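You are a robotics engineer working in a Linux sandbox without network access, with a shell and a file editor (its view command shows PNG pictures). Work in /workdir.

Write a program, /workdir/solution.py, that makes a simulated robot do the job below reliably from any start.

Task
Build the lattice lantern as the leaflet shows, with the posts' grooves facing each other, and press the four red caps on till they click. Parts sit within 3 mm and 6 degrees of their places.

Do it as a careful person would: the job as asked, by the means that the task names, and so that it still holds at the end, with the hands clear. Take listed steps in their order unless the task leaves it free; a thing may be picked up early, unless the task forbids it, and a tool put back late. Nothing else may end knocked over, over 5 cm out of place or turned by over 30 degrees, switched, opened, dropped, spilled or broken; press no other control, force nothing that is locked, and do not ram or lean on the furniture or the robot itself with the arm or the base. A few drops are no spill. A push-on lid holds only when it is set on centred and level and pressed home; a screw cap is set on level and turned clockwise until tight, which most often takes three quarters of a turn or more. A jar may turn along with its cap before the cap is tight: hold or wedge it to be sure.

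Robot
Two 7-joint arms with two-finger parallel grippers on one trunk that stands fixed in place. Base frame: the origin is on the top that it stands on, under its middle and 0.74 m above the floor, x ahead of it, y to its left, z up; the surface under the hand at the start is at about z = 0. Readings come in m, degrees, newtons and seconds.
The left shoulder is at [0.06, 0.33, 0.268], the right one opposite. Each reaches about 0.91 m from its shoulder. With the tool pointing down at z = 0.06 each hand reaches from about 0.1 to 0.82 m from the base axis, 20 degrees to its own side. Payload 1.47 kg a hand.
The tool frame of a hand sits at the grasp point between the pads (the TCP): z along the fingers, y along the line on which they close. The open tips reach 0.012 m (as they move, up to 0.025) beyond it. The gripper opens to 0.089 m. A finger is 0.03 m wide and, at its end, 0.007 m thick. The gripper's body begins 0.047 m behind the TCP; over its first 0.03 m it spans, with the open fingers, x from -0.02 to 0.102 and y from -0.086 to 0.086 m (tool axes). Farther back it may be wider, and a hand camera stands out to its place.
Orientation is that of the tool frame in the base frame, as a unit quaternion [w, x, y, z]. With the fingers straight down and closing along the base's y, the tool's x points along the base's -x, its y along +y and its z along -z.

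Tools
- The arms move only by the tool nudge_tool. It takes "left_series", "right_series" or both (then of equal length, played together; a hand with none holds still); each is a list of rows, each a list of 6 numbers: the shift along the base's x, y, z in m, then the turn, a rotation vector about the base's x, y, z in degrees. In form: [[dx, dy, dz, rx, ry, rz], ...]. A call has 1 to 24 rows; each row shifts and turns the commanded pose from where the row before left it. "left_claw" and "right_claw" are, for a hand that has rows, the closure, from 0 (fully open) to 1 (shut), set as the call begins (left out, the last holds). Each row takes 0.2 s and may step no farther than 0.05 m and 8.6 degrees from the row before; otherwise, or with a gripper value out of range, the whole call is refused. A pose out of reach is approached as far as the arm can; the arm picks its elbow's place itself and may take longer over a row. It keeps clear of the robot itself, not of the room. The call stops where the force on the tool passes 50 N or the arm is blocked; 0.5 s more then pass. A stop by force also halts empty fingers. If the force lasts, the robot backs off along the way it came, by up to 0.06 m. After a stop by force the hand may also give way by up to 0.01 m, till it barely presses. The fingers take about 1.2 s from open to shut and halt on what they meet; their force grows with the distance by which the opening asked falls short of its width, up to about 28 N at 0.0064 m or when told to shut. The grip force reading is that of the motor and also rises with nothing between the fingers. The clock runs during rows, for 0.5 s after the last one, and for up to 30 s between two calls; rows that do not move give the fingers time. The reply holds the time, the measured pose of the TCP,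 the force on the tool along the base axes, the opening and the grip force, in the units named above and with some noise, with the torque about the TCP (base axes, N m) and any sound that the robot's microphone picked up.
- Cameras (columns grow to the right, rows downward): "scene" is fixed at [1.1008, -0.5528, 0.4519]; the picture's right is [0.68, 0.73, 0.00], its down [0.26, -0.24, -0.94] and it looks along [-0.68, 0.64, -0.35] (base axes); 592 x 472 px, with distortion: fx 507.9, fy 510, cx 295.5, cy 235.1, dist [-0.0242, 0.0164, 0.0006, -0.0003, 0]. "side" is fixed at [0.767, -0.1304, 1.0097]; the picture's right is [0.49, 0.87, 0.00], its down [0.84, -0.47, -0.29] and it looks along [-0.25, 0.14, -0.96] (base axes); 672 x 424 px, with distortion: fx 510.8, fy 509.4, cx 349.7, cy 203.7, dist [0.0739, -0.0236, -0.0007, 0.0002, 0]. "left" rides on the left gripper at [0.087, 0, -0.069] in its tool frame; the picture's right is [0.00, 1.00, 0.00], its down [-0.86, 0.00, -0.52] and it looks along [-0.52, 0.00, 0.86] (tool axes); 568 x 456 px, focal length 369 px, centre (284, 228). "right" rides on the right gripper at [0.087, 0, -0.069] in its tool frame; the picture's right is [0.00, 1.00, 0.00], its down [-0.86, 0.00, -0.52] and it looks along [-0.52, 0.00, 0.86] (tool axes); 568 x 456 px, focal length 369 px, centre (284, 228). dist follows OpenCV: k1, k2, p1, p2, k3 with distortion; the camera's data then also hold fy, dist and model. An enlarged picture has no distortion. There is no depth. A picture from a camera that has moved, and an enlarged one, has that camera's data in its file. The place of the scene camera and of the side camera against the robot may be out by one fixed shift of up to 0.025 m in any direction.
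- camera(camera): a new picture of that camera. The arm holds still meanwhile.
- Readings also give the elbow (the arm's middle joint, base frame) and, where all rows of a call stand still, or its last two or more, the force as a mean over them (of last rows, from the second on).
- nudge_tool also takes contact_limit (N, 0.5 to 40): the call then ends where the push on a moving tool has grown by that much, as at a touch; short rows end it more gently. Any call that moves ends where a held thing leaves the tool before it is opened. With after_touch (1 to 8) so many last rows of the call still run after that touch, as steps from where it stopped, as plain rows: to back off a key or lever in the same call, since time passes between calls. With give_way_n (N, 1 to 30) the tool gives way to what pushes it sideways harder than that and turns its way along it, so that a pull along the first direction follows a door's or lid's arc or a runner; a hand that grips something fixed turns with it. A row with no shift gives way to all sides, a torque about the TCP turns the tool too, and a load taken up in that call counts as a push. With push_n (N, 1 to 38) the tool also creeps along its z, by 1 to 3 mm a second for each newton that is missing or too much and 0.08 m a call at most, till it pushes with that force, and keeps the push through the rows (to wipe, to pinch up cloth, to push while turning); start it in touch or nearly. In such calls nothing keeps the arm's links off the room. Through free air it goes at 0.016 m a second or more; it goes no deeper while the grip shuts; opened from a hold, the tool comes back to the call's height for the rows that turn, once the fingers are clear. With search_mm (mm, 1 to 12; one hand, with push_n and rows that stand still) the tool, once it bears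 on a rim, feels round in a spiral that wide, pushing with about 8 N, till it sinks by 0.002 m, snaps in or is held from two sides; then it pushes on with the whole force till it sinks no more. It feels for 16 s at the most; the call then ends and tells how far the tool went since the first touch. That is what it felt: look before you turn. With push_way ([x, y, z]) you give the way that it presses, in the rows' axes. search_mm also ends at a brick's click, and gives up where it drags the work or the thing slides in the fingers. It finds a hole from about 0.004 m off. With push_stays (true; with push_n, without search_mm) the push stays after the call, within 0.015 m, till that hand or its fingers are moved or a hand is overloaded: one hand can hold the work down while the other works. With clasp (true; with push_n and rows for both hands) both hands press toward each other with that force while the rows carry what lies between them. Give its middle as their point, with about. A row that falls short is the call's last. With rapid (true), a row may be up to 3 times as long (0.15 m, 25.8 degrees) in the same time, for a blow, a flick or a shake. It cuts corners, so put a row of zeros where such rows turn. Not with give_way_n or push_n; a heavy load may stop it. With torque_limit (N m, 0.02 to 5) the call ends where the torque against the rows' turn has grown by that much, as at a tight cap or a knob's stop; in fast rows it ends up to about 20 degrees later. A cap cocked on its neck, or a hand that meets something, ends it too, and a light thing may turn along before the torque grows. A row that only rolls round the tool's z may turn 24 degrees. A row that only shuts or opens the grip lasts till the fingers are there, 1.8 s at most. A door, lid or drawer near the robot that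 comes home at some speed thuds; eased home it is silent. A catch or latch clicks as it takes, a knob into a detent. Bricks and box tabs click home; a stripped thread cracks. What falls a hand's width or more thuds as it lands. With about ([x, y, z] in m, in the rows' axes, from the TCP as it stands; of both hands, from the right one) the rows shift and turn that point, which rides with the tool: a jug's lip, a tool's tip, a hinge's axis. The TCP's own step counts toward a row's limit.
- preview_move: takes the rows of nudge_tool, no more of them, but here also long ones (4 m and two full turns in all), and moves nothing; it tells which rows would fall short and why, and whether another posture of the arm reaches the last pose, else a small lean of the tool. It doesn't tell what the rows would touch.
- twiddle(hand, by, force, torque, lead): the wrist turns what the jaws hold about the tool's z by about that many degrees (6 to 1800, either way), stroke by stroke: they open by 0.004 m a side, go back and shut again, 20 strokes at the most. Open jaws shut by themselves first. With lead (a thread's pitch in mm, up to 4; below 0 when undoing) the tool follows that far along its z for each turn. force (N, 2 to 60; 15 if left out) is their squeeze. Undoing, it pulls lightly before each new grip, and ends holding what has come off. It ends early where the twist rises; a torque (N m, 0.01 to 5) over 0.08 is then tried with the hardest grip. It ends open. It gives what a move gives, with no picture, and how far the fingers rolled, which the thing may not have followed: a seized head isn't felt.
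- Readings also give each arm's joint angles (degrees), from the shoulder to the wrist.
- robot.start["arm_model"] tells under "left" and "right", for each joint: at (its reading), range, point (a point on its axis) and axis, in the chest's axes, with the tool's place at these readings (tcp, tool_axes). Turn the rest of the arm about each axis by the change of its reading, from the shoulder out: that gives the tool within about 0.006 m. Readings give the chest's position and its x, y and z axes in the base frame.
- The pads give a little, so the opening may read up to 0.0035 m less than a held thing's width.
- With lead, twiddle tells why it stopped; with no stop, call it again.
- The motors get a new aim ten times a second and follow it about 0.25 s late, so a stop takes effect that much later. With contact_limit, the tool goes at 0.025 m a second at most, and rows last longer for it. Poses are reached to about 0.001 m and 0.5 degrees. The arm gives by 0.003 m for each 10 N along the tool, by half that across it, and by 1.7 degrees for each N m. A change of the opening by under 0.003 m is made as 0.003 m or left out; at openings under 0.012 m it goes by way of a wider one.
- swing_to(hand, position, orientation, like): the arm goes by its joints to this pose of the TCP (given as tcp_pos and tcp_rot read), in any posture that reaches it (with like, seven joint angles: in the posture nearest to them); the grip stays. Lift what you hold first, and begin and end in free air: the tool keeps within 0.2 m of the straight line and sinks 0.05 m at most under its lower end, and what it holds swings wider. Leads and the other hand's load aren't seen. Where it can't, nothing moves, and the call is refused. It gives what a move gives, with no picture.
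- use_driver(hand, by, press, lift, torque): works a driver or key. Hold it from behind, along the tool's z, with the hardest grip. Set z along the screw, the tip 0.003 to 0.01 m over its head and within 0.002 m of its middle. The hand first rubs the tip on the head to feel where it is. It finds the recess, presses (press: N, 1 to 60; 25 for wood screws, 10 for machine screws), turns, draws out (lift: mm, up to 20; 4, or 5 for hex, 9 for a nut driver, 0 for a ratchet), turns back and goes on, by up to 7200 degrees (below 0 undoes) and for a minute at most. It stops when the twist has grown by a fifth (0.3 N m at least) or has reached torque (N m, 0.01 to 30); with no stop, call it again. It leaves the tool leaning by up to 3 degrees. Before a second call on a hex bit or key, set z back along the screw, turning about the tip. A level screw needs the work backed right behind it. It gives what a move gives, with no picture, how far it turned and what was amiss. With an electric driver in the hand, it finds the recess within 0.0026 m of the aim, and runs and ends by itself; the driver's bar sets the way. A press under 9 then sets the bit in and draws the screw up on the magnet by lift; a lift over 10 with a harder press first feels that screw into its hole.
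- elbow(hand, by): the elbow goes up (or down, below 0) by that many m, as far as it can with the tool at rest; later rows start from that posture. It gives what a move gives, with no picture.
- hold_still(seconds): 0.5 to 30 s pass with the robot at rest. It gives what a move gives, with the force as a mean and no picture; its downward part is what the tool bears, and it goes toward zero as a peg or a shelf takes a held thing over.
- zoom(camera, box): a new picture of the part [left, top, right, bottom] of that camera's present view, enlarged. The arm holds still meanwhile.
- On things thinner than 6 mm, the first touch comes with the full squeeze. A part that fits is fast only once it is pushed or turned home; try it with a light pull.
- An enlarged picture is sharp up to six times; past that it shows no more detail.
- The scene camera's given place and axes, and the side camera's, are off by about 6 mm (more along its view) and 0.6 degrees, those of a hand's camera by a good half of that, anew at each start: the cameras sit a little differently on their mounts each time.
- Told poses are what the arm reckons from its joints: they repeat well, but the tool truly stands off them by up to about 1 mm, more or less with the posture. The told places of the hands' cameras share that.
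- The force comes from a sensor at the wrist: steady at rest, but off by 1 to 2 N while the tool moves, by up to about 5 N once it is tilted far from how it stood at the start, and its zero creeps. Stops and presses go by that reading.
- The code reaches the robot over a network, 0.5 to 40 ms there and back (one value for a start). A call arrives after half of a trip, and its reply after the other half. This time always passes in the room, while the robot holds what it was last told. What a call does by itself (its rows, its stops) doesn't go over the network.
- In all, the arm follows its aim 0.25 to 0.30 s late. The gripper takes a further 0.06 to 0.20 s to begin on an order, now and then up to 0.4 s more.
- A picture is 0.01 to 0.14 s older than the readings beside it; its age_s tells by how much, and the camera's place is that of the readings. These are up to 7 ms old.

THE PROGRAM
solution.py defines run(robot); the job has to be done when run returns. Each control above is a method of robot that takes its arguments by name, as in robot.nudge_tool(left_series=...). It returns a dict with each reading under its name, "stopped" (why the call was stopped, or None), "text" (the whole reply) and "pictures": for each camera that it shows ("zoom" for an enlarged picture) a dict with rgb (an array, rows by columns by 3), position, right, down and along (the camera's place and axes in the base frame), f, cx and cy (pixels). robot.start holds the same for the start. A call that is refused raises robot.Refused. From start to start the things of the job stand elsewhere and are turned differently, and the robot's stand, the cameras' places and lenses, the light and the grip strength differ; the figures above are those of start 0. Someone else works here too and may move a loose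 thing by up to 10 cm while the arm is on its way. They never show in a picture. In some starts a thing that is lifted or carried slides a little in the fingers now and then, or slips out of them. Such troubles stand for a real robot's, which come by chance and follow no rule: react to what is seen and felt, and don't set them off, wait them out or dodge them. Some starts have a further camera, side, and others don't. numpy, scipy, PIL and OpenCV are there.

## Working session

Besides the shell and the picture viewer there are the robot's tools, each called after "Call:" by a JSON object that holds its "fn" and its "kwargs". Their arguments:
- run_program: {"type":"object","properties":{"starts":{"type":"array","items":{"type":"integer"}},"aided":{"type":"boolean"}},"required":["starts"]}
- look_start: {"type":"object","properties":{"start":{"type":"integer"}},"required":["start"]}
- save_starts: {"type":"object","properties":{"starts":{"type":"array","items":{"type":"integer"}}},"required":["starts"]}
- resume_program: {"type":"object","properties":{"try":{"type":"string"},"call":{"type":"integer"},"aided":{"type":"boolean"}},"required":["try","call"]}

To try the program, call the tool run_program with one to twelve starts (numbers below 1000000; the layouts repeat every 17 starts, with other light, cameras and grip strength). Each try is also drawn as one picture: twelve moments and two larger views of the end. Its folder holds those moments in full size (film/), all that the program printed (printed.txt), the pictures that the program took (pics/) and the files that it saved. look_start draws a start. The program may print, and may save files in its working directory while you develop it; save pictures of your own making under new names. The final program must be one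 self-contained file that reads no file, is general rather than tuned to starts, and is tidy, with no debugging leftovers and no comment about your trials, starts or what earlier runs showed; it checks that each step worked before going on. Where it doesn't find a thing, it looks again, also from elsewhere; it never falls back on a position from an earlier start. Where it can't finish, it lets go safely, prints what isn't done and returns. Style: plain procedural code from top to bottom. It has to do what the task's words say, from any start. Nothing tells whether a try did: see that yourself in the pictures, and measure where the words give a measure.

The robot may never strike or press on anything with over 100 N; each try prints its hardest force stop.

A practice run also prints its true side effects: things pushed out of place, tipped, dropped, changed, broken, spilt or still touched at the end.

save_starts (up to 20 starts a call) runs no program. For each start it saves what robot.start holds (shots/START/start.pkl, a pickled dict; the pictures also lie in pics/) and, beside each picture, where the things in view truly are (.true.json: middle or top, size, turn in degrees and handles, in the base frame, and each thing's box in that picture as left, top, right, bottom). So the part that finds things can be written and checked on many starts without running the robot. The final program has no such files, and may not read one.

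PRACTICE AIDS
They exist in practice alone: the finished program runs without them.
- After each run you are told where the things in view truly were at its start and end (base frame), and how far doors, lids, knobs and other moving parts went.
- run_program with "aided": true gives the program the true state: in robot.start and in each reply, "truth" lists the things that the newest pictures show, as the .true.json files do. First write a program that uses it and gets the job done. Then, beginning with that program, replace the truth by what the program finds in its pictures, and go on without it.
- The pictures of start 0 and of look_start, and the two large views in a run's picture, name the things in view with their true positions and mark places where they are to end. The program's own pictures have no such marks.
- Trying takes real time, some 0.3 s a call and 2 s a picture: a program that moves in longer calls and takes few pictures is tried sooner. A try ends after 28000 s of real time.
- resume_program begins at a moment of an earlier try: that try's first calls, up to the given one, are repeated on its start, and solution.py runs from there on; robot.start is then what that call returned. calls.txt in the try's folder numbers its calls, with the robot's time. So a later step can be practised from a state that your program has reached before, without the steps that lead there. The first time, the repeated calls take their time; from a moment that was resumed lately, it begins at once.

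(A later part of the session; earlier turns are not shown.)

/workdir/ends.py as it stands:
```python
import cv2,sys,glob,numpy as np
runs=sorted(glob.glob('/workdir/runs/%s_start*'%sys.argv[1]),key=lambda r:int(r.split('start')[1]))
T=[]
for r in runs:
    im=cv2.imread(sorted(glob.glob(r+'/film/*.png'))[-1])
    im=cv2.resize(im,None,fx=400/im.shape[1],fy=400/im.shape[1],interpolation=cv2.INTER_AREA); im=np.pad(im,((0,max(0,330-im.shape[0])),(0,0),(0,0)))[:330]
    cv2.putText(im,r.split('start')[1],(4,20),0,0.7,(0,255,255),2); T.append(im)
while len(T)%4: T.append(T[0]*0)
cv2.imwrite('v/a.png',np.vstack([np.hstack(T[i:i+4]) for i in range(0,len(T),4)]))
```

Call:
{"fn": "run_program", "kwargs": {"starts": [38,41,46,36,37,43,45,48,50,57,59,64]}}

```text
start 38: the program ran to its end; ended at 1244 s after 958 calls; force stops 0; side effects: none; picture: runs/021_start38/film.png
truly, at the start (base frame, m): oak lantern base middle [0.422, 0.015, 0.029], turned 90.0 degrees; red candle cup middle [0.598, -0.202, 0.024], turned -113.0 degrees; battery candle middle [0.61, -0.28, 0.037], turned 30.0 degrees; grooved walnut post middle [0.543, -0.31, 0.096], turned 90.0 degrees; lattice panel middle [0.49, 0.32, 0.064], turned 90.0 degrees; maple rail middle [0.337, 0.213, 0.022], turned 53.0 degrees; grooved walnut post middle [0.489, -0.31, 0.096], turned 90.0 degrees; lattice panel middle [0.442, 0.32, 0.064], turned 90.0 degrees; maple rail middle [0.394, 0.18, 0.022], turned 90.0 degrees; grooved walnut post middle [0.435, -0.31, 0.096], turned 90.0 degrees; lattice panel middle [0.394, 0.32, 0.064], turned 90.0 degrees; maple rail middle [0.442, 0.18, 0.022], turned 90.0 degrees; grooved walnut post middle [0.381, -0.31, 0.096], turned 90.0 degrees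; lattice panel middle [0.346, 0.32, 0.064], turned 90.0 degrees; maple rail middle [0.641, 0.219, 0.007], turned -89.0 degrees; oak top frame middle [0.407, -0.168, 0.017], turned 90.0 degrees
truly, at the end (base frame, m): oak lantern base middle [0.423, 0.015, 0.029], turned 90.0 degrees; red candle cup middle [0.423, 0.016, 0.05], turned -81.0 degrees; battery candle middle [0.423, 0.016, 0.076], turned 91.0 degrees; grooved walnut post middle [0.369, -0.039, 0.098], turned -1.0 degrees; lattice panel middle [0.49, 0.32, 0.064], turned 90.0 degrees; maple rail middle [0.337, 0.213, 0.022], turned 53.0 degrees; grooved walnut post middle [0.477, -0.039, 0.098], turned 89.0 degrees; lattice panel middle [0.442, 0.32, 0.064], turned 90.0 degrees; maple rail middle [0.394, 0.18, 0.022], turned 90.0 degrees; grooved walnut post middle [0.538, -0.142, 0.022], turned -178.0 degrees; lattice panel middle [0.394, 0.32, 0.064], turned 90.0 degrees; maple rail middle [0.442, 0.18, 0.022], turned 90.0 degrees; grooved walnut post middle [0.369, 0.069, 0.098], turned -89.0 degrees; lattice panel middle [0.346, 0.32, 0.064], turned 90.0 degrees; maple rail middle [0.641, 0.219, 0.007], turned -89.0 degrees; oak top frame middle [0.407, -0.168, 0.017], turned 90.0 degrees
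Trying again: the arm was stopped on its way.
Trying again: the post has left the fingers.
Trying again: the post has left the fingers.
Not done: post, panel, rail, frame, cap, roof.
real 2040 cpu 186 calls 958 sim 1243.8

start 41: the program ran to its end; ended at 2298 s after 1506 calls; force stops 0; side effects: none; picture: runs/021_start41/film.png
truly, at the start (base frame, m): oak lantern base middle [0.425, -0.08, 0.029], turned 90.0 degrees; red candle cup middle [0.586, -0.262, 0.024], turned 163.0 degrees; battery candle middle [0.555, -0.164, 0.037], turned 150.0 degrees; grooved walnut post middle [0.546, -0.405, 0.096], turned 90.0 degrees; lattice panel middle [0.492, 0.225, 0.064], turned 90.0 degrees; maple rail middle [0.273, 0.049, 0.007], turned -83.0 degrees; grooved walnut post middle [0.492, -0.405, 0.096], turned 90.0 degrees; lattice panel middle [0.444, 0.225, 0.064], turned 90.0 degrees; maple rail middle [0.374, 0.101, 0.022], turned -173.0 degrees; grooved walnut post middle [0.438, -0.405, 0.096], turned 90.0 degrees; lattice panel middle [0.396, 0.225, 0.064], turned 90.0 degrees; maple rail middle [0.608, 0.06, 0.022], turned 107.0 degrees; grooved walnut post middle [0.384, -0.405, 0.096], turned 90.0 degrees; lattice panel middle [0.348, 0.225, 0.064], turned 90.0 degrees; maple rail middle [0.492, 0.085, 0.022], turned 90.0 degrees; oak top frame middle [0.41, -0.263, 0.017], turned 90.0 degrees
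truly, at the end (base frame, m): oak lantern base middle [0.426, -0.08, 0.029], turned 90.0 degrees; red candle cup middle [0.425, -0.08, 0.05], turned 14.0 degrees; battery candle middle [0.426, -0.08, 0.076], turned 179.0 degrees; grooved walnut post middle [0.372, -0.134, 0.098], turned 0.0 degrees; lattice panel middle [0.426, -0.134, 0.086], turned 0.0 degrees; maple rail middle [0.426, -0.134, 0.145], turned 0.0 degrees; grooved walnut post middle [0.48, -0.026, 0.098], turned 180.0 degrees; lattice panel middle [0.372, -0.081, 0.086], turned 90.0 degrees; maple rail middle [0.48, -0.08, 0.145], turned -90.0 degrees; grooved walnut post middle [0.372, -0.026, 0.098], turned -91.0 degrees; lattice panel middle [0.426, -0.026, 0.086], turned -180.0 degrees; maple rail middle [0.372, -0.079, 0.145], turned 90.0 degrees; grooved walnut post middle [0.48, -0.134, 0.098], turned 90.0 degrees; lattice panel middle [0.48, -0.08, 0.086], turned -90.0 degrees; maple rail middle [0.426, -0.026, 0.145], turned -180.0 degrees; oak top frame middle [0.425, -0.08, 0.161], turned 90.0 degrees
Trying again: the rail is not where it was.
Trying again: the rail lies otherwise than it seemed.
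Trying again: the rail did not go in.
Trying again: the cap lies otherwise than it seemed.
Trying again: the fingers did not close on the cap as they should.
Trying again: the cap lies otherwise than it seemed.
Trying again: the fingers did not close on the cap as they should.
Trying again: the cap lies otherwise than it seemed.
Trying again: the cap lies otherwise than it seemed.
Trying again: the cap lies otherwise than it seemed.
The lantern is built.
real 4248 cpu 541 calls 1506 sim 2298.4

start 46: the program ran to its end; ended at 2437 s after 1696 calls; force stops 0; side effects: none; picture: runs/021_start46/film.png
truly, at the start (base frame, m): oak lantern base middle [0.475, 0.17, 0.029], turned 90.0 degrees; red candle cup middle [0.615, -0.04, 0.024], turned 90.0 degrees; battery candle middle [0.604, 0.086, 0.037], turned -56.0 degrees; grooved walnut post middle [0.596, -0.155, 0.096], turned 90.0 degrees; lattice panel middle [0.542, 0.475, 0.064], turned 90.0 degrees; maple rail middle [0.398, 0.335, 0.022], turned 90.0 degrees; grooved walnut post middle [0.542, -0.155, 0.096], turned 90.0 degrees; lattice panel middle [0.494, 0.475, 0.064], turned 90.0 degrees; maple rail middle [0.33, 0.143, 0.007], turned -92.0 degrees; grooved walnut post middle [0.488, -0.155, 0.096], turned 90.0 degrees; lattice panel middle [0.446, 0.475, 0.064], turned 90.0 degrees; maple rail middle [0.472, 0.346, 0.022], turned 120.0 degrees; grooved walnut post middle [0.434, -0.155, 0.096], turned 90.0 degrees; lattice panel middle [0.398, 0.475, 0.064], turned 90.0 degrees; maple rail middle [0.57, 0.321, 0.022], turned -171.0 degrees; oak top frame middle [0.46, -0.013, 0.017], turned 90.0 degrees
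truly, at the end (base frame, m): oak lantern base middle [0.476, 0.168, 0.029], turned 89.0 degrees; red candle cup middle [0.476, 0.168, 0.05], turned 149.0 degrees; battery candle middle [0.475, 0.167, 0.076], turned -86.0 degrees; grooved walnut post middle [0.421, 0.115, 0.098], turned 0.0 degrees; lattice panel middle [0.53, 0.167, 0.086], turned 89.0 degrees; maple rail middle [0.476, 0.114, 0.145], turned -1.0 degrees; grooved walnut post middle [0.529, 0.114, 0.098], turned 89.0 degrees; lattice panel middle [0.476, 0.114, 0.086], turned 179.0 degrees; maple rail middle [0.476, 0.222, 0.145], turned 180.0 degrees; grooved walnut post middle [0.53, 0.222, 0.098], turned 180.0 degrees; lattice panel middle [0.422, 0.169, 0.086], turned 89.0 degrees; maple rail middle [0.53, 0.167, 0.145], turned -90.0 degrees; grooved walnut post middle [0.422, 0.223, 0.098], turned -90.0 degrees; lattice panel middle [0.476, 0.222, 0.086], turned -1.0 degrees; maple rail middle [0.422, 0.169, 0.145], turned -90.0 degrees; oak top frame middle [0.476, 0.169, 0.161], turned -90.0 degrees
Trying again: the rail is not where it was.
Trying again: the rail lies otherwise than it seemed.
Trying again: the rail lies otherwise than it seemed.
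Trying again: the rail did not go in.
Trying again: the rail did not go in.
Trying again: the rail did not go in.
Trying again: the rail did not go in.
Trying again: the rail did not go in.
Trying again: the cap lies otherwise than it seemed.
Trying again: the cap lies otherwise than it seemed.
Trying again: the cap lies otherwise than it seemed.
Trying again: the roof has slid in the fingers.
The lantern is built.
real 4575 cpu 433 calls 1696 sim 2437.4

start 36: the program ran to its end; ended at 1751 s after 1317 calls; force stops 0; side effects: none; picture: runs/021_start36/film.png
truly, at the start (base frame, m): oak lantern base middle [0.425, 0.02, 0.029], turned 90.0 degrees; red candle cup middle [0.622, -0.301, 0.024], turned -87.0 degrees; battery candle middle [0.617, 0.13, 0.037], turned -128.0 degrees; grooved walnut post middle [0.546, -0.305, 0.096], turned 90.0 degrees; lattice panel middle [0.492, 0.325, 0.064], turned 90.0 degrees; maple rail middle [0.379, 0.202, 0.022], turned -62.0 degrees; grooved walnut post middle [0.492, -0.305, 0.096], turned 90.0 degrees; lattice panel middle [0.444, 0.325, 0.064], turned 90.0 degrees; maple rail middle [0.304, 0.2, 0.022], turned 105.0 degrees; grooved walnut post middle [0.438, -0.305, 0.096], turned 90.0 degrees; lattice panel middle [0.396, 0.325, 0.064], turned 90.0 degrees; maple rail middle [0.452, 0.21, 0.022], turned -79.0 degrees; grooved walnut post middle [0.384, -0.305, 0.096], turned 90.0 degrees; lattice panel middle [0.348, 0.325, 0.064], turned 90.0 degrees; maple rail middle [0.519, 0.176, 0.022], turned -79.0 degrees; oak top frame middle [0.41, -0.163, 0.017], turned 90.0 degrees
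truly, at the end (base frame, m): oak lantern base middle [0.428, 0.02, 0.029], turned 89.0 degrees; red candle cup middle [0.428, 0.02, 0.05], turned 93.0 degrees; battery candle middle [0.429, 0.02, 0.076], turned -39.0 degrees; grooved walnut post middle [0.373, -0.034, 0.098], turned -1.0 degrees; lattice panel middle [0.482, 0.019, 0.086], turned 89.0 degrees; maple rail middle [0.428, -0.034, 0.145], turned -1.0 degrees; grooved walnut post middle [0.375, 0.075, 0.098], turned -91.0 degrees; lattice panel middle [0.429, 0.074, 0.086], turned -1.0 degrees; maple rail middle [0.482, 0.019, 0.145], turned 89.0 degrees; grooved walnut post middle [0.483, 0.073, 0.098], turned 179.0 degrees; lattice panel middle [0.374, 0.02, 0.086], turned 89.0 degrees; maple rail middle [0.374, 0.02, 0.145], turned 89.0 degrees; grooved walnut post middle [0.482, -0.035, 0.098], turned 89.0 degrees; lattice panel middle [0.428, -0.034, 0.086], turned -1.0 degrees; maple rail middle [0.429, 0.074, 0.145], turned -1.0 degrees; oak top frame middle [0.428, 0.02, 0.161], turned 89.0 degrees
Trying again: the post lies otherwise than it seemed.
Trying again: the cap did not go in.
The lantern is built.
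real 3552 cpu 236 calls 1317 sim 1750.6

start 37: the program ran to its end; ended at 1646 s after 1238 calls; force stops 0; side effects: none; picture: runs/021_start37/film.png
truly, at the start (base frame, m): oak lantern base middle [0.425, 0.02, 0.029], turned 90.0 degrees; red candle cup middle [0.626, -0.08, 0.024], turned 0.0 degrees; battery candle middle [0.625, -0.252, 0.037], turned 106.0 degrees; grooved walnut post middle [0.546, -0.305, 0.096], turned 90.0 degrees; lattice panel middle [0.492, 0.325, 0.064], turned 90.0 degrees; maple rail middle [0.307, 0.068, 0.022], turned -73.0 degrees; grooved walnut post middle [0.492, -0.305, 0.096], turned 90.0 degrees; lattice panel middle [0.444, 0.325, 0.064], turned 90.0 degrees; maple rail middle [0.264, 0.318, 0.01], turned 132.0 degrees; grooved walnut post middle [0.438, -0.305, 0.096], turned 90.0 degrees; lattice panel middle [0.396, 0.325, 0.064], turned 90.0 degrees; maple rail middle [0.457, 0.419, 0.022], turned -4.0 degrees; grooved walnut post middle [0.384, -0.305, 0.096], turned 90.0 degrees; lattice panel middle [0.348, 0.325, 0.064], turned 90.0 degrees; maple rail middle [0.464, 0.2, 0.022], turned -173.0 degrees; oak top frame middle [0.41, -0.163, 0.017], turned 90.0 degrees
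truly, at the end (base frame, m): oak lantern base middle [0.425, 0.02, 0.029], turned 90.0 degrees; red candle cup middle [0.425, 0.021, 0.05], turned -60.0 degrees; battery candle middle [0.425, 0.021, 0.076], turned 165.0 degrees; grooved walnut post middle [0.371, -0.033, 0.098], turned 0.0 degrees; lattice panel middle [0.426, -0.034, 0.086], turned 180.0 degrees; maple rail middle [0.48, 0.021, 0.145], turned -90.0 degrees; grooved walnut post middle [0.479, -0.034, 0.098], turned 90.0 degrees; lattice panel middle [0.371, 0.021, 0.086], turned -90.0 degrees; maple rail middle [0.426, 0.075, 0.145], turned -1.0 degrees; grooved walnut post middle [0.372, 0.075, 0.098], turned -90.0 degrees; lattice panel middle [0.426, 0.075, 0.086], turned 179.0 degrees; maple rail middle [0.426, -0.034, 0.145], turned 0.0 degrees; grooved walnut post middle [0.48, 0.074, 0.098], turned 180.0 degrees; lattice panel middle [0.48, 0.021, 0.086], turned -90.0 degrees; maple rail middle [0.371, 0.021, 0.145], turned -90.0 degrees; oak top frame middle [0.426, 0.02, 0.161], turned -180.0 degrees
Trying again: the cap has slid in the fingers.
The lantern is built.
real 3167 cpu 206 calls 1238 sim 1646.0

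start 43: the program ran to its end; ended at 2256 s after 1574 calls; force stops 0; side effects: none; picture: runs/021_start43/film.png
truly, at the start (base frame, m): oak lantern base middle [0.425, 0.02, 0.029], turned 90.0 degrees; red candle cup middle [0.618, -0.226, 0.024], turned -5.0 degrees; battery candle middle [0.61, 0.065, 0.037], turned -114.0 degrees; grooved walnut post middle [0.546, -0.305, 0.096], turned 90.0 degrees; lattice panel middle [0.492, 0.325, 0.064], turned 90.0 degrees; maple rail middle [0.288, 0.006, 0.01], turned 96.0 degrees; grooved walnut post middle [0.492, -0.305, 0.096], turned 90.0 degrees; lattice panel middle [0.444, 0.325, 0.064], turned 90.0 degrees; maple rail middle [0.396, 0.185, 0.022], turned 90.0 degrees; grooved walnut post middle [0.438, -0.305, 0.096], turned 90.0 degrees; lattice panel middle [0.396, 0.325, 0.064], turned 90.0 degrees; maple rail middle [0.444, 0.185, 0.022], turned 90.0 degrees; grooved walnut post middle [0.384, -0.305, 0.096], turned 90.0 degrees; lattice panel middle [0.348, 0.325, 0.064], turned 90.0 degrees; maple rail middle [0.492, 0.185, 0.022], turned 90.0 degrees; oak top frame middle [0.413, -0.15, 0.017], turned -88.0 degrees
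truly, at the end (base frame, m): oak lantern base middle [0.427, 0.02, 0.029], turned 90.0 degrees; red candle cup middle [0.427, 0.02, 0.05], turned -95.0 degrees; battery candle middle [0.428, 0.02, 0.076], turned -173.0 degrees; grooved walnut post middle [0.373, -0.034, 0.098], turned 0.0 degrees; lattice panel middle [0.428, -0.034, 0.086], turned -180.0 degrees; maple rail middle [0.373, 0.019, 0.145], turned -90.0 degrees; grooved walnut post middle [0.481, -0.034, 0.098], turned 90.0 degrees; lattice panel middle [0.373, 0.019, 0.086], turned -90.0 degrees; maple rail middle [0.428, 0.074, 0.145], turned 0.0 degrees; grooved walnut post middle [0.481, 0.074, 0.098], turned -180.0 degrees; lattice panel middle [0.481, 0.02, 0.086], turned 90.0 degrees; maple rail middle [0.481, 0.02, 0.145], turned -90.0 degrees; grooved walnut post middle [0.373, 0.074, 0.098], turned -90.0 degrees; lattice panel middle [0.427, 0.074, 0.086], turned -180.0 degrees; maple rail middle [0.427, -0.034, 0.145], turned -180.0 degrees; oak top frame middle [0.427, 0.02, 0.161], turned 0.0 degrees
Trying again: the cap is not where it was.
Trying again: the cap lies otherwise than it seemed.
Trying again: the cap lies otherwise than it seemed.
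Trying again: the cap lies otherwise than it seemed.
Trying again: the cap did not go in.
Trying again: the cap did not go in.
Trying again: the cap met something above its seat.
Trying again: the cap met something above its seat.
Trying again: the cap met something above its seat.
Trying again: the cap met something above its seat.
The lantern is built.
real 4594 cpu 688 calls 1572 sim 2256.2

start 45: the program ran to its end; ended at 1884 s after 1321 calls; force stops 0; side effects: none; picture: runs/021_start45/film.png
truly, at the start (base frame, m): oak lantern base middle [0.425, 0.02, 0.029], turned 90.0 degrees; red candle cup middle [0.608, 0.03, 0.024], turned 23.0 degrees; battery candle middle [0.618, -0.353, 0.037], turned 69.0 degrees; grooved walnut post middle [0.546, -0.305, 0.096], turned 90.0 degrees; lattice panel middle [0.492, 0.325, 0.064], turned 90.0 degrees; maple rail middle [0.322, 0.151, 0.022], turned -26.0 degrees; grooved walnut post middle [0.492, -0.305, 0.096], turned 90.0 degrees; lattice panel middle [0.444, 0.325, 0.064], turned 90.0 degrees; maple rail middle [0.29, 0.332, 0.01], turned -93.0 degrees; grooved walnut post middle [0.438, -0.305, 0.096], turned 90.0 degrees; lattice panel middle [0.396, 0.325, 0.064], turned 90.0 degrees; maple rail middle [0.504, 0.166, 0.022], turned -174.0 degrees; grooved walnut post middle [0.384, -0.305, 0.096], turned 90.0 degrees; lattice panel middle [0.348, 0.325, 0.064], turned 90.0 degrees; maple rail middle [0.582, 0.129, 0.022], turned 178.0 degrees; oak top frame middle [0.41, -0.163, 0.017], turned 90.0 degrees
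truly, at the end (base frame, m): oak lantern base middle [0.426, 0.02, 0.029], turned 90.0 degrees; red candle cup middle [0.427, 0.02, 0.05], turned 81.0 degrees; battery candle middle [0.427, 0.019, 0.076], turned 160.0 degrees; grooved walnut post middle [0.372, 0.074, 0.098], turned -90.0 degrees; lattice panel middle [0.427, -0.035, 0.086], turned -180.0 degrees; maple rail middle [0.426, 0.074, 0.145], turned 0.0 degrees; grooved walnut post middle [0.372, -0.035, 0.098], turned 0.0 degrees; lattice panel middle [0.426, 0.074, 0.086], turned -180.0 degrees; maple rail middle [0.427, -0.035, 0.145], turned 0.0 degrees; grooved walnut post middle [0.48, 0.074, 0.098], turned -180.0 degrees; lattice panel middle [0.372, 0.019, 0.086], turned -90.0 degrees; maple rail middle [0.372, 0.019, 0.145], turned -90.0 degrees; grooved walnut post middle [0.48, -0.035, 0.098], turned 90.0 degrees; lattice panel middle [0.481, 0.019, 0.086], turned -90.0 degrees; maple rail middle [0.481, 0.019, 0.145], turned -90.0 degrees; oak top frame middle [0.426, 0.019, 0.161], turned 180.0 degrees
Trying again: the post lies otherwise than it seemed.
Trying again: the cap has slid in the fingers.
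The lantern is built.
real 3686 cpu 297 calls 1320 sim 1883.8

start 48: the program ran to its end; ended at 1657 s after 1228 calls; force stops 0; side effects: none; picture: runs/021_start48/film.png
truly, at the start (base frame, m): oak lantern base middle [0.425, 0.02, 0.029], turned 90.0 degrees; red candle cup middle [0.609, -0.181, 0.024], turned -172.0 degrees; battery candle middle [0.611, 0.094, 0.037], turned 6.0 degrees; grooved walnut post middle [0.546, -0.305, 0.096], turned 90.0 degrees; lattice panel middle [0.492, 0.325, 0.064], turned 90.0 degrees; maple rail middle [0.396, 0.211, 0.022], turned 113.0 degrees; grooved walnut post middle [0.492, -0.305, 0.096], turned 90.0 degrees; lattice panel middle [0.444, 0.325, 0.064], turned 90.0 degrees; maple rail middle [0.268, 0.292, 0.017], turned -144.0 degrees; grooved walnut post middle [0.438, -0.305, 0.096], turned 90.0 degrees; lattice panel middle [0.396, 0.325, 0.064], turned 90.0 degrees; maple rail middle [0.444, 0.185, 0.022], turned 90.0 degrees; grooved walnut post middle [0.384, -0.305, 0.096], turned 90.0 degrees; lattice panel middle [0.348, 0.325, 0.064], turned 90.0 degrees; maple rail middle [0.549, 0.173, 0.022], turned 95.0 degrees; oak top frame middle [0.41, -0.163, 0.017], turned 90.0 degrees
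truly, at the end (base frame, m): oak lantern base middle [0.426, 0.02, 0.029], turned 90.0 degrees; red candle cup middle [0.426, 0.02, 0.05], turned 98.0 degrees; battery candle middle [0.425, 0.02, 0.076], turned -142.0 degrees; grooved walnut post middle [0.48, 0.074, 0.098], turned -180.0 degrees; lattice panel middle [0.372, 0.019, 0.086], turned 90.0 degrees; maple rail middle [0.48, 0.019, 0.145], turned -90.0 degrees; grooved walnut post middle [0.48, -0.034, 0.098], turned 90.0 degrees; lattice panel middle [0.427, -0.035, 0.086], turned -180.0 degrees; maple rail middle [0.426, -0.035, 0.145], turned -180.0 degrees; grooved walnut post middle [0.372, -0.034, 0.098], turned 0.0 degrees; lattice panel middle [0.48, 0.019, 0.086], turned 90.0 degrees; maple rail middle [0.372, 0.02, 0.145], turned -90.0 degrees; grooved walnut post middle [0.372, 0.074, 0.098], turned -90.0 degrees; lattice panel middle [0.426, 0.074, 0.086], turned 0.0 degrees; maple rail middle [0.426, 0.074, 0.145], turned 0.0 degrees; oak top frame middle [0.426, 0.019, 0.161], turned 0.0 degrees
The lantern is built.
real 3248 cpu 234 calls 1228 sim 1657.3

start 50: the program ran to its end; ended at 1599 s after 1214 calls; force stops 0; side effects: lantern crown is still touched; picture: runs/021_start50/film.png
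truly, at the start (base frame, m): oak lantern base middle [0.472, 0.165, 0.029], turned 90.0 degrees; red candle cup middle [0.636, -0.033, 0.024], turned -107.0 degrees; battery candle middle [0.613, 0.041, 0.037], turned 90.0 degrees; grooved walnut post middle [0.595, -0.159, 0.096], turned 90.0 degrees; lattice panel middle [0.538, 0.47, 0.064], turned 90.0 degrees; maple rail middle [0.354, 0.23, 0.022], turned -91.0 degrees; grooved walnut post middle [0.541, -0.16, 0.096], turned 90.0 degrees; lattice panel middle [0.49, 0.47, 0.064], turned 90.0 degrees; maple rail middle [0.442, 0.33, 0.022], turned 90.0 degrees; grooved walnut post middle [0.487, -0.16, 0.096], turned 90.0 degrees; lattice panel middle [0.442, 0.47, 0.064], turned 90.0 degrees; maple rail middle [0.49, 0.33, 0.022], turned 90.0 degrees; grooved walnut post middle [0.433, -0.16, 0.096], turned 90.0 degrees; lattice panel middle [0.394, 0.47, 0.064], turned 90.0 degrees; maple rail middle [0.561, 0.305, 0.022], turned 86.0 degrees; oak top frame middle [0.458, -0.018, 0.017], turned 90.0 degrees
truly, at the end (base frame, m): oak lantern base middle [0.472, 0.165, 0.029], turned 90.0 degrees; red candle cup middle [0.471, 0.165, 0.05], turned 14.0 degrees; battery candle middle [0.472, 0.166, 0.076], turned -88.0 degrees; grooved walnut post middle [0.526, 0.111, 0.098], turned 90.0 degrees; lattice panel middle [0.526, 0.165, 0.086], turned 90.0 degrees; maple rail middle [0.472, 0.219, 0.145], turned -179.0 degrees; grooved walnut post middle [0.418, 0.111, 0.098], turned 0.0 degrees; lattice panel middle [0.418, 0.165, 0.086], turned 90.0 degrees; maple rail middle [0.472, 0.111, 0.145], turned 0.0 degrees; grooved walnut post middle [0.417, 0.219, 0.098], turned -90.0 degrees; lattice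 panel middle [0.472, 0.111, 0.086], turned 180.0 degrees; maple rail middle [0.526, 0.165, 0.145], turned -90.0 degrees; grooved walnut post middle [0.526, 0.219, 0.098], turned -180.0 degrees; lattice panel middle [0.472, 0.219, 0.086], turned 1.0 degrees; maple rail middle [0.418, 0.165, 0.145], turned -90.0 degrees; oak top frame middle [0.406, 0.416, 0.599], turned 104.0 degrees
Trying again: the candle has moved.
Trying again: the candle is not where it was.
Trying again: the post lies otherwise than it seemed.
Trying again: the rail lies otherwise than it seemed.
Trying again: the rail lies otherwise than it seemed.
Trying again: the rail has left the fingers.
Trying again: the rail lies otherwise than it seemed.
Trying again: the arm was stopped on its way.
Trying again: the frame has left the fingers.
Trying again: no frame can be gripped where it lies.
Trying again: no frame can be gripped where it lies.
Trying again: the fingers met something beside the frame.
Trying again: the fingers met something beside the frame.
Trying again: the fingers met something beside the frame.
Trying again: the lantern is not where it was.
Trying again: the lantern is not where it was.
Traceback (most recent call last):
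  File "solution.py", line 2066, in run
    try: _run(robot)
         ~~~~^^^^^^^
  File "solution.py", line 1991, in run
    while to_do and build(to_do[0]):
                    ~~~~~^^^^^^^^^^
  File "solution.py", line 1966, in build
    work_on(kind)
    ~~~~~~~^^^^^^
  File "solution.py", line 1930, in work_on
    hand = holder()
  File "solution.py", line 2045, in holder
    if NOW.get('setbacks',0)>MAXSET: raise RuntimeError('too many setbacks')
                                     ^^^^^^^^^^^^^^^^^^^^^^^^^^^^^^^^^^^^^^^
RuntimeError: too many setbacks

real 2936 cpu 261 calls 1212 sim 1598.8

start 57: the program ran to its end; ended at 1635 s after 1220 calls; force stops 0; side effects: none; picture: runs/021_start57/film.png
truly, at the start (base frame, m): oak lantern base middle [0.425, 0.02, 0.029], turned 90.0 degrees; red candle cup middle [0.544, -0.125, 0.024], turned -23.0 degrees; battery candle middle [0.628, -0.115, 0.037], turned -88.0 degrees; grooved walnut post middle [0.546, -0.305, 0.096], turned 90.0 degrees; lattice panel middle [0.492, 0.325, 0.064], turned 90.0 degrees; maple rail middle [0.348, 0.185, 0.022], turned 90.0 degrees; grooved walnut post middle [0.492, -0.305, 0.096], turned 90.0 degrees; lattice panel middle [0.444, 0.325, 0.064], turned 90.0 degrees; maple rail middle [0.259, 0.322, 0.016], turned 165.0 degrees; grooved walnut post middle [0.438, -0.305, 0.096], turned 90.0 degrees; lattice panel middle [0.396, 0.325, 0.064], turned 90.0 degrees; maple rail middle [0.444, 0.185, 0.022], turned 90.0 degrees; grooved walnut post middle [0.384, -0.305, 0.096], turned 90.0 degrees; lattice panel middle [0.348, 0.325, 0.064], turned 90.0 degrees; maple rail middle [0.492, 0.185, 0.022], turned 90.0 degrees; oak top frame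 middle [0.41, -0.163, 0.017], turned 90.0 degrees
truly, at the end (base frame, m): oak lantern base middle [0.426, 0.02, 0.029], turned 90.0 degrees; red candle cup middle [0.426, 0.02, 0.05], turned -114.0 degrees; battery candle middle [0.426, 0.02, 0.076], turned -178.0 degrees; grooved walnut post middle [0.48, 0.074, 0.098], turned 180.0 degrees; lattice panel middle [0.48, 0.02, 0.086], turned 90.0 degrees; maple rail middle [0.426, -0.034, 0.145], turned -180.0 degrees; grooved walnut post middle [0.372, 0.074, 0.098], turned -90.0 degrees; lattice panel middle [0.426, -0.034, 0.086], turned 0.0 degrees; maple rail middle [0.372, 0.019, 0.145], turned -90.0 degrees; grooved walnut post middle [0.372, -0.034, 0.098], turned 0.0 degrees; lattice panel middle [0.372, 0.019, 0.086], turned 90.0 degrees; maple rail middle [0.427, 0.074, 0.145], turned 0.0 degrees; grooved walnut post middle [0.48, -0.034, 0.098], turned 90.0 degrees; lattice panel middle [0.426, 0.074, 0.086], turned 0.0 degrees; maple rail middle [0.48, 0.02, 0.145], turned 90.0 degrees; oak top frame middle [0.426, 0.019, 0.161], turned -90.0 degrees
Trying again: the post lies otherwise than it seemed.
Trying again: the post has slid in the fingers.
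Trying again: the cap lies otherwise than it seemed.
The lantern is built.
real 3271 cpu 221 calls 1220 sim 1634.5

start 59: the program ran to its end; ended at 1825 s after 1390 calls; force stops 0; side effects: none; picture: runs/021_start59/film.png
truly, at the start (base frame, m): oak lantern base middle [0.425, 0.02, 0.029], turned 90.0 degrees; red candle cup middle [0.628, -0.203, 0.024], turned -127.0 degrees; battery candle middle [0.674, -0.118, 0.019], turned 91.0 degrees; grooved walnut post middle [0.546, -0.305, 0.096], turned 90.0 degrees; lattice panel middle [0.492, 0.325, 0.064], turned 90.0 degrees; maple rail middle [0.327, 0.13, 0.022], turned 166.0 degrees; grooved walnut post middle [0.492, -0.305, 0.096], turned 90.0 degrees; lattice panel middle [0.444, 0.325, 0.064], turned 90.0 degrees; maple rail middle [0.396, 0.185, 0.022], turned 90.0 degrees; grooved walnut post middle [0.438, -0.305, 0.096], turned 90.0 degrees; lattice panel middle [0.396, 0.325, 0.064], turned 90.0 degrees; maple rail middle [0.444, 0.185, 0.022], turned 90.0 degrees; grooved walnut post middle [0.384, -0.305, 0.096], turned 90.0 degrees; lattice panel middle [0.348, 0.325, 0.064], turned 90.0 degrees; maple rail middle [0.638, 0.166, 0.02], turned 122.0 degrees; oak top frame middle [0.41, -0.163, 0.017], turned 90.0 degrees
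truly, at the end (base frame, m): oak lantern base middle [0.427, 0.018, 0.029], turned 89.0 degrees; red candle cup middle [0.427, 0.018, 0.05], turned -68.0 degrees; battery candle middle [0.428, 0.018, 0.076], turned -165.0 degrees; grooved walnut post middle [0.373, 0.073, 0.098], turned -91.0 degrees; lattice panel middle [0.427, -0.036, 0.086], turned 179.0 degrees; maple rail middle [0.373, 0.019, 0.145], turned 89.0 degrees; grooved walnut post middle [0.48, -0.037, 0.098], turned 89.0 degrees; lattice panel middle [0.428, 0.073, 0.086], turned -1.0 degrees; maple rail middle [0.428, 0.073, 0.145], turned -1.0 degrees; grooved walnut post middle [0.482, 0.072, 0.098], turned 179.0 degrees; lattice panel middle [0.373, 0.019, 0.086], turned 89.0 degrees; maple rail middle [0.426, -0.036, 0.145], turned 179.0 degrees; grooved walnut post middle [0.372, -0.035, 0.098], turned -1.0 degrees; lattice panel middle [0.481, 0.017, 0.086], turned -91.0 degrees; maple rail middle [0.481, 0.017, 0.145], turned -91.0 degrees; oak top frame middle [0.427, 0.019, 0.161], turned -91.0 degrees
Trying again: the panel has slid in the fingers.
Trying again: the panel has slid in the fingers.
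Trying again: the panel did not go in.
Trying again: the panel did not go in.
Trying again: the rail lies otherwise than it seemed.
The lantern is built.
real 3753 cpu 226 calls 1390 sim 1825.5

start 64: the program ran to its end; ended at 1711 s after 1293 calls; force stops 0; side effects: none; picture: runs/021_start64/film.png
truly, at the start (base frame, m): oak lantern base middle [0.456, 0.067, 0.029], turned 45.0 degrees; red candle cup middle [0.443, -0.214, 0.024], turned 142.0 degrees; battery candle middle [0.509, -0.134, 0.037], turned -78.0 degrees; grooved walnut post middle [0.312, -0.248, 0.096], turned 45.0 degrees; lattice panel middle [0.719, 0.235, 0.064], turned 45.0 degrees; maple rail middle [0.549, 0.404, 0.01], turned 88.0 degrees; grooved walnut post middle [0.274, -0.21, 0.096], turned 45.0 degrees; lattice panel middle [0.685, 0.269, 0.064], turned 45.0 degrees; maple rail middle [0.552, 0.204, 0.022], turned 45.0 degrees; grooved walnut post middle [0.235, -0.172, 0.096], turned 45.0 degrees; lattice panel middle [0.651, 0.303, 0.064], turned 45.0 degrees; maple rail middle [0.586, 0.17, 0.022], turned 45.0 degrees; grooved walnut post middle [0.197, -0.134, 0.096], turned 45.0 degrees; lattice panel middle [0.617, 0.337, 0.064], turned 45.0 degrees; maple rail middle [0.615, 0.11, 0.022], turned 84.0 degrees; oak top frame middle [0.316, -0.052, 0.017], turned 45.0 degrees
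truly, at the end (base frame, m): oak lantern base middle [0.455, 0.068, 0.029], turned 45.0 degrees; red candle cup middle [0.455, 0.068, 0.05], turned 143.0 degrees; battery candle middle [0.454, 0.068, 0.076], turned 163.0 degrees; grooved walnut post middle [0.378, 0.068, 0.098], turned -45.0 degrees; lattice panel middle [0.417, 0.107, 0.086], turned -135.0 degrees; maple rail middle [0.493, 0.031, 0.145], turned 45.0 degrees; grooved walnut post middle [0.454, 0.145, 0.098], turned -135.0 degrees; lattice panel middle [0.493, 0.106, 0.086], turned 135.0 degrees; maple rail middle [0.416, 0.03, 0.145], turned -45.0 degrees; grooved walnut post middle [0.531, 0.068, 0.098], turned 135.0 degrees; lattice panel middle [0.493, 0.031, 0.086], turned 45.0 degrees; maple rail middle [0.417, 0.107, 0.145], turned -135.0 degrees; grooved walnut post middle [0.455, -0.008, 0.098], turned 45.0 degrees; lattice panel middle [0.417, 0.029, 0.086], turned 135.0 degrees; maple rail middle [0.492, 0.106, 0.145], turned 135.0 degrees; oak top frame middle [0.454, 0.068, 0.161], turned -45.0 degrees
Trying again: the roof has moved.
Trying again: the roof lies otherwise than it seemed.
The lantern is built.
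real 3493 cpu 216 calls 1293 sim 1710.6
```

```bash
cd /workdir; python ends.py 021; F='lantern|host|scene|checkpoint|grooves|scores|stock (panel|rail|cap|roof|frame)|last look|gripped|seat .* sights|feel|push'; awk -F'[[ ]' '$2>=280' runs/021_start38/dbg.txt | grep -vE "$F" | cut -c1-200 | head -42
```

```text
[289 388s] seated post [-0.1  0.3  0.2] 0.9941 [(1.79, 0.95, 0), (1.74, 0.95, 0.05), (1.59, 0.95, 0.2)] 
[289 388s] FETCH post right seat 3 cost 10.3677 hold (23.8 -0.0 99.9|119.27 -119.27 -15.70) open 0.044
[296 398s] measured post (381.9 -310.3 34.6|-0.21 -0.22 88.87) -> (381.3 -309.8 36.0|-0.12 -0.26 89.66) 
[306 414s] DELIVER post seat 3 rise 0.0 q [  57.    1.    0.  121.  -16.   51. -114.]
[319 427s] hold post ('(0.6 0.0 -1.1|-0.08 -0.34 0.13)', 1.85, 0.97) ('(0.7 0.0 -1.1|-0.09 -0.36 0.09)', 1.73, 0.97) (0.0 0.0 -0.0|-0.01 -0.02 -0.04) 0.9701 
[339 452s] seated post [ 0.1  0.3 -0. ] 0.6633 [(1.79, 0.96, 0), (1.74, 0.96, 0.05), (1.59, 0.96, 0.2)] 
[339 452s] FETCH post right seat 2 cost 10.4842 hold (0.0 -0.0 103.0|127.28 -127.28 -0.00) open 0.044
[346 461s] measured post (436.0 -310.5 34.2|-0.25 -0.26 89.27) -> (435.1 -309.7 35.8|-0.08 -0.22 89.91) 
[356 476s] DELIVER post seat 2 rise 0.0 q [ 44.  21.   0.  92.   0.  67. -47.]
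[358 478s] STOPPED swing_to stopped (right hand): the held thing left the tool; the commanded pose is now the measured one
[358 478s] SOUND heard thud
[358 478s] SETBACK the arm was stopped on its way
[359 480s] SETBACK the post has left the fingers
[386 508s] stock post 1 of 1 (524.7 -126.3 21.0|-63.39 -73.54 -64.73)
[393 536s] measured post (524.7 -126.3 21.0|-63.39 -73.54 -64.73) -> (524.5 -127.1 22.3|8.27 -123.46 -123.49) 
[393 536s] DRAG right (519.0 -85.6 49.7|-149.72 -9.81 2.63) [ -0.3 -60.    0. ] [ 17.7 -60.1   0. ] 21.2179
[397 560s] touched [  -0.3    2.9   -5.6 -321.3 -115.5 -124.4]
[398 563s] leg [  -1.5   60.7   -5.6 -583.1   37.8 -319.1] [0.1, 2.8, 5.2]
[399 564s] leg [ -18.    62.6   -5.4 -424.4 -233.1 -152. ] [-4.0, -0.2, 7.7]
[409 577s] measured post (542.2 -187.2 22.3|8.27 -123.46 -123.49) -> (540.2 -184.7 22.0|-63.51 -72.61 -63.19) 
[409 577s] FETCH post right seat None cost 30.7828 hold (92.0 -0.0 17.0|127.28 -0.00 -127.28) open 0.044
[416 583s] measured post (540.2 -184.7 22.0|-63.51 -72.61 -63.19) -> (540.1 -184.2 21.4|-63.29 -72.73 -63.44) 
[426 596s] LAY DOWN (540.1 -184.2 21.4|-63.29 -72.73 -63.44) 0.0
[430 598s] hold post ('(-0.4 0.2 0.7|0.58 0.17 -0.31)', 1.82, 0.93) ('(-0.5 0.2 0.7|1.06 0.15 -0.29)', 1.71, 0.94) (-0.1 -0.0 0.0|0.23 -0.02 0.00) 0.9381 
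[434 608s] FETCH post right seat None cost 30.7828 hold (92.0 -0.0 17.0|127.28 -0.00 -127.28) open 0.044
[442 614s] measured post (540.1 -184.2 21.4|-63.29 -72.73 -63.44) -> (540.1 -186.1 22.1|-63.61 -72.62 -63.82) 
[452 627s] LAY DOWN (540.1 -186.1 22.1|-63.61 -72.62 -63.82) 0.0
[456 629s] hold post ('(0.1 0.2 0.1|0.59 -0.05 -0.30)', 1.84, 0.95) ('(0.1 0.2 0.1|0.89 -0.05 -0.29)', 1.72, 0.95) (0.0 -0.0 0.0|0.20 -0.00 0.00) 0.943 
[460 640s] FETCH post right seat None cost 30.7702 hold (92.0 -0.0 17.0|127.28 -0.00 -127.28) open 0.044
[468 646s] measured post (540.1 -186.1 22.1|-63.61 -72.62 -63.82) -> (540.2 -187.5 21.7|-63.82 -72.38 -63.96) 
[478 659s] LAY DOWN (540.2 -187.5 21.7|-63.82 -72.38 -63.96) 0.0
[482 661s] hold post ('(-1.1 0.2 0.4|0.53 0.07 -0.29)', 1.81, 0.95) ('(-1.2 0.2 0.5|0.82 0.07 -0.28)', 1.7, 0.95) (-0.1 -0.0 0.0|0.38 -0.01 0.00) 0.9583 
[486 671s] FETCH post right seat None cost 30.7694 hold (92.0 -0.0 17.0|127.28 -0.00 -127.28) open 0.044
[494 677s] measured post (540.2 -187.5 21.7|-63.82 -72.38 -63.96) -> (540.6 -188.8 21.2|-63.97 -72.48 -64.08) 
[504 690s] LAY DOWN (540.6 -188.8 21.2|-63.97 -72.48 -64.08) 0.0
[508 692s] hold post ('(-1.3 0.1 -0.5|0.44 0.16 -0.20)', 1.82, 0.94) ('(-2.3 0.0 0.0|-0.36 0.24 0.02)', 1.71, 0.95) (-0.1 0.0 0.0|0.21 -0.02 -0.01) 0.9368 
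[512 702s] FETCH post right seat None cost 30.7688 hold (92.0 -0.0 17.0|127.28 -0.00 -127.28) open 0.044
[520 708s] measured post (540.6 -188.8 21.2|-63.97 -72.48 -64.08) -> (540.5 -189.7 21.7|-64.18 -72.38 -64.22) 
[530 721s] LAY DOWN (540.5 -189.7 21.7|-64.18 -72.38 -64.22) 0.0
[534 723s] hold post ('(0.1 0.1 -0.2|0.18 -0.33 -0.22)', 1.84, 0.96) ('(0.1 0.1 -0.2|0.20 -0.33 -0.21)', 1.7, 0.94) (0.0 -0.0 -0.0|0.05 -0.01 0.01) 0.949 
[538 733s] FETCH post right seat None cost 30.7672 hold (92.0 -0.0 17.0|127.28 -0.00 -127.28) open 0.044
[546 740s] measured post (540.5 -189.7 21.7|-64.18 -72.38 -64.22) -> (540.6 -190.1 22.3|-64.12 -72.36 -64.24) 
```

View /workdir/v/a.png

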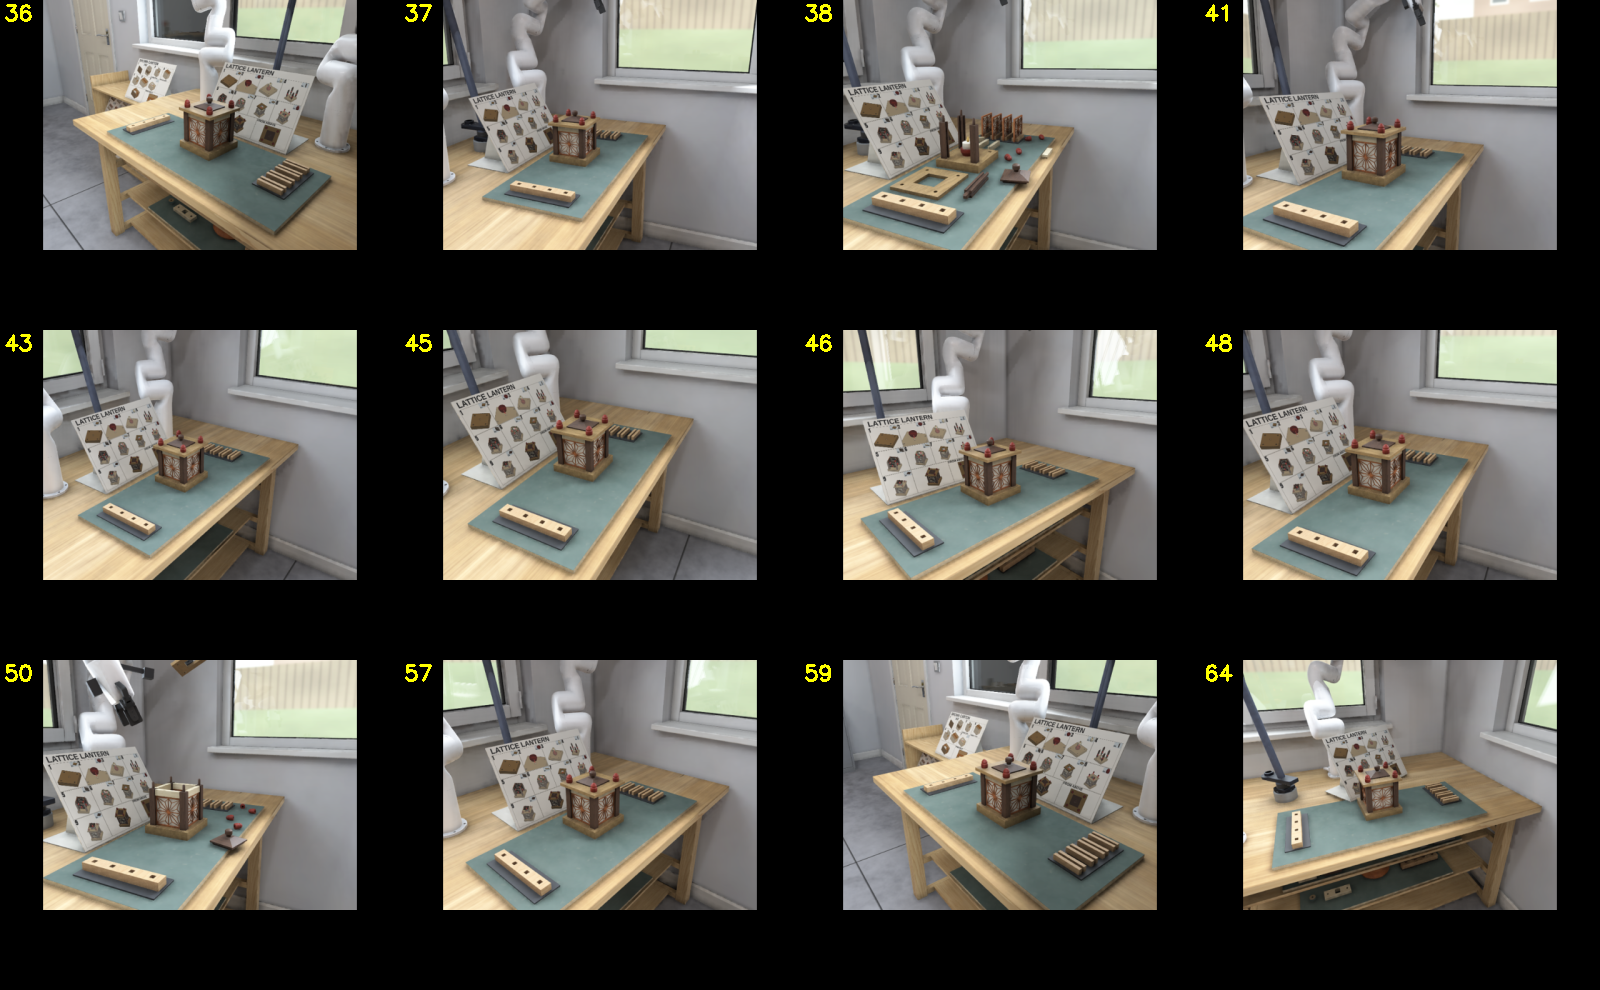

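```bash
cd /workdir && ls && wc -l src/*.py dev3.py && cat build.sh && ls runs | tail -30
```

```text
__pycache__
build.sh
dev2.py
dev3.py
devlib.py
ends.py
logv.py
mont.py
mounts007.pkl
off.py
pics
rect.py
runs
shots
simplan.py
solution.py
src
start0
v
    90 src/00_head.py
   133 src/10_kin.py
   156 src/20_shapes.py
   161 src/30_fit.py
   197 src/35_detect.py
   148 src/40_room.py
   133 src/50_move.py
   217 src/55_look.py
   251 src/60_plan.py
   174 src/65_measure.py
   241 src/70_steps.py
    97 src/80_run.py
    70 dev3.py
  2068 total
#!/bin/sh
# ./build.sh ['extra python line']
cd /workdir; cat src/*.py dev3.py > solution.py; echo "${1:-}" >> solution.py; python -m py_compile solution.py && wc -l solution.py
013_start1
013_start2
013_start3
013_start5
014_start3
015_start3
016_start3
017_start3
018_start3
019_start3
020_start34
020_start35
020_start39
020_start40
020_start42
020_start44
020_start47
020_start49
021_start36
021_start37
021_start38
021_start41
021_start43
021_start45
021_start46
021_start48
021_start50
021_start57
021_start59
021_start64
```

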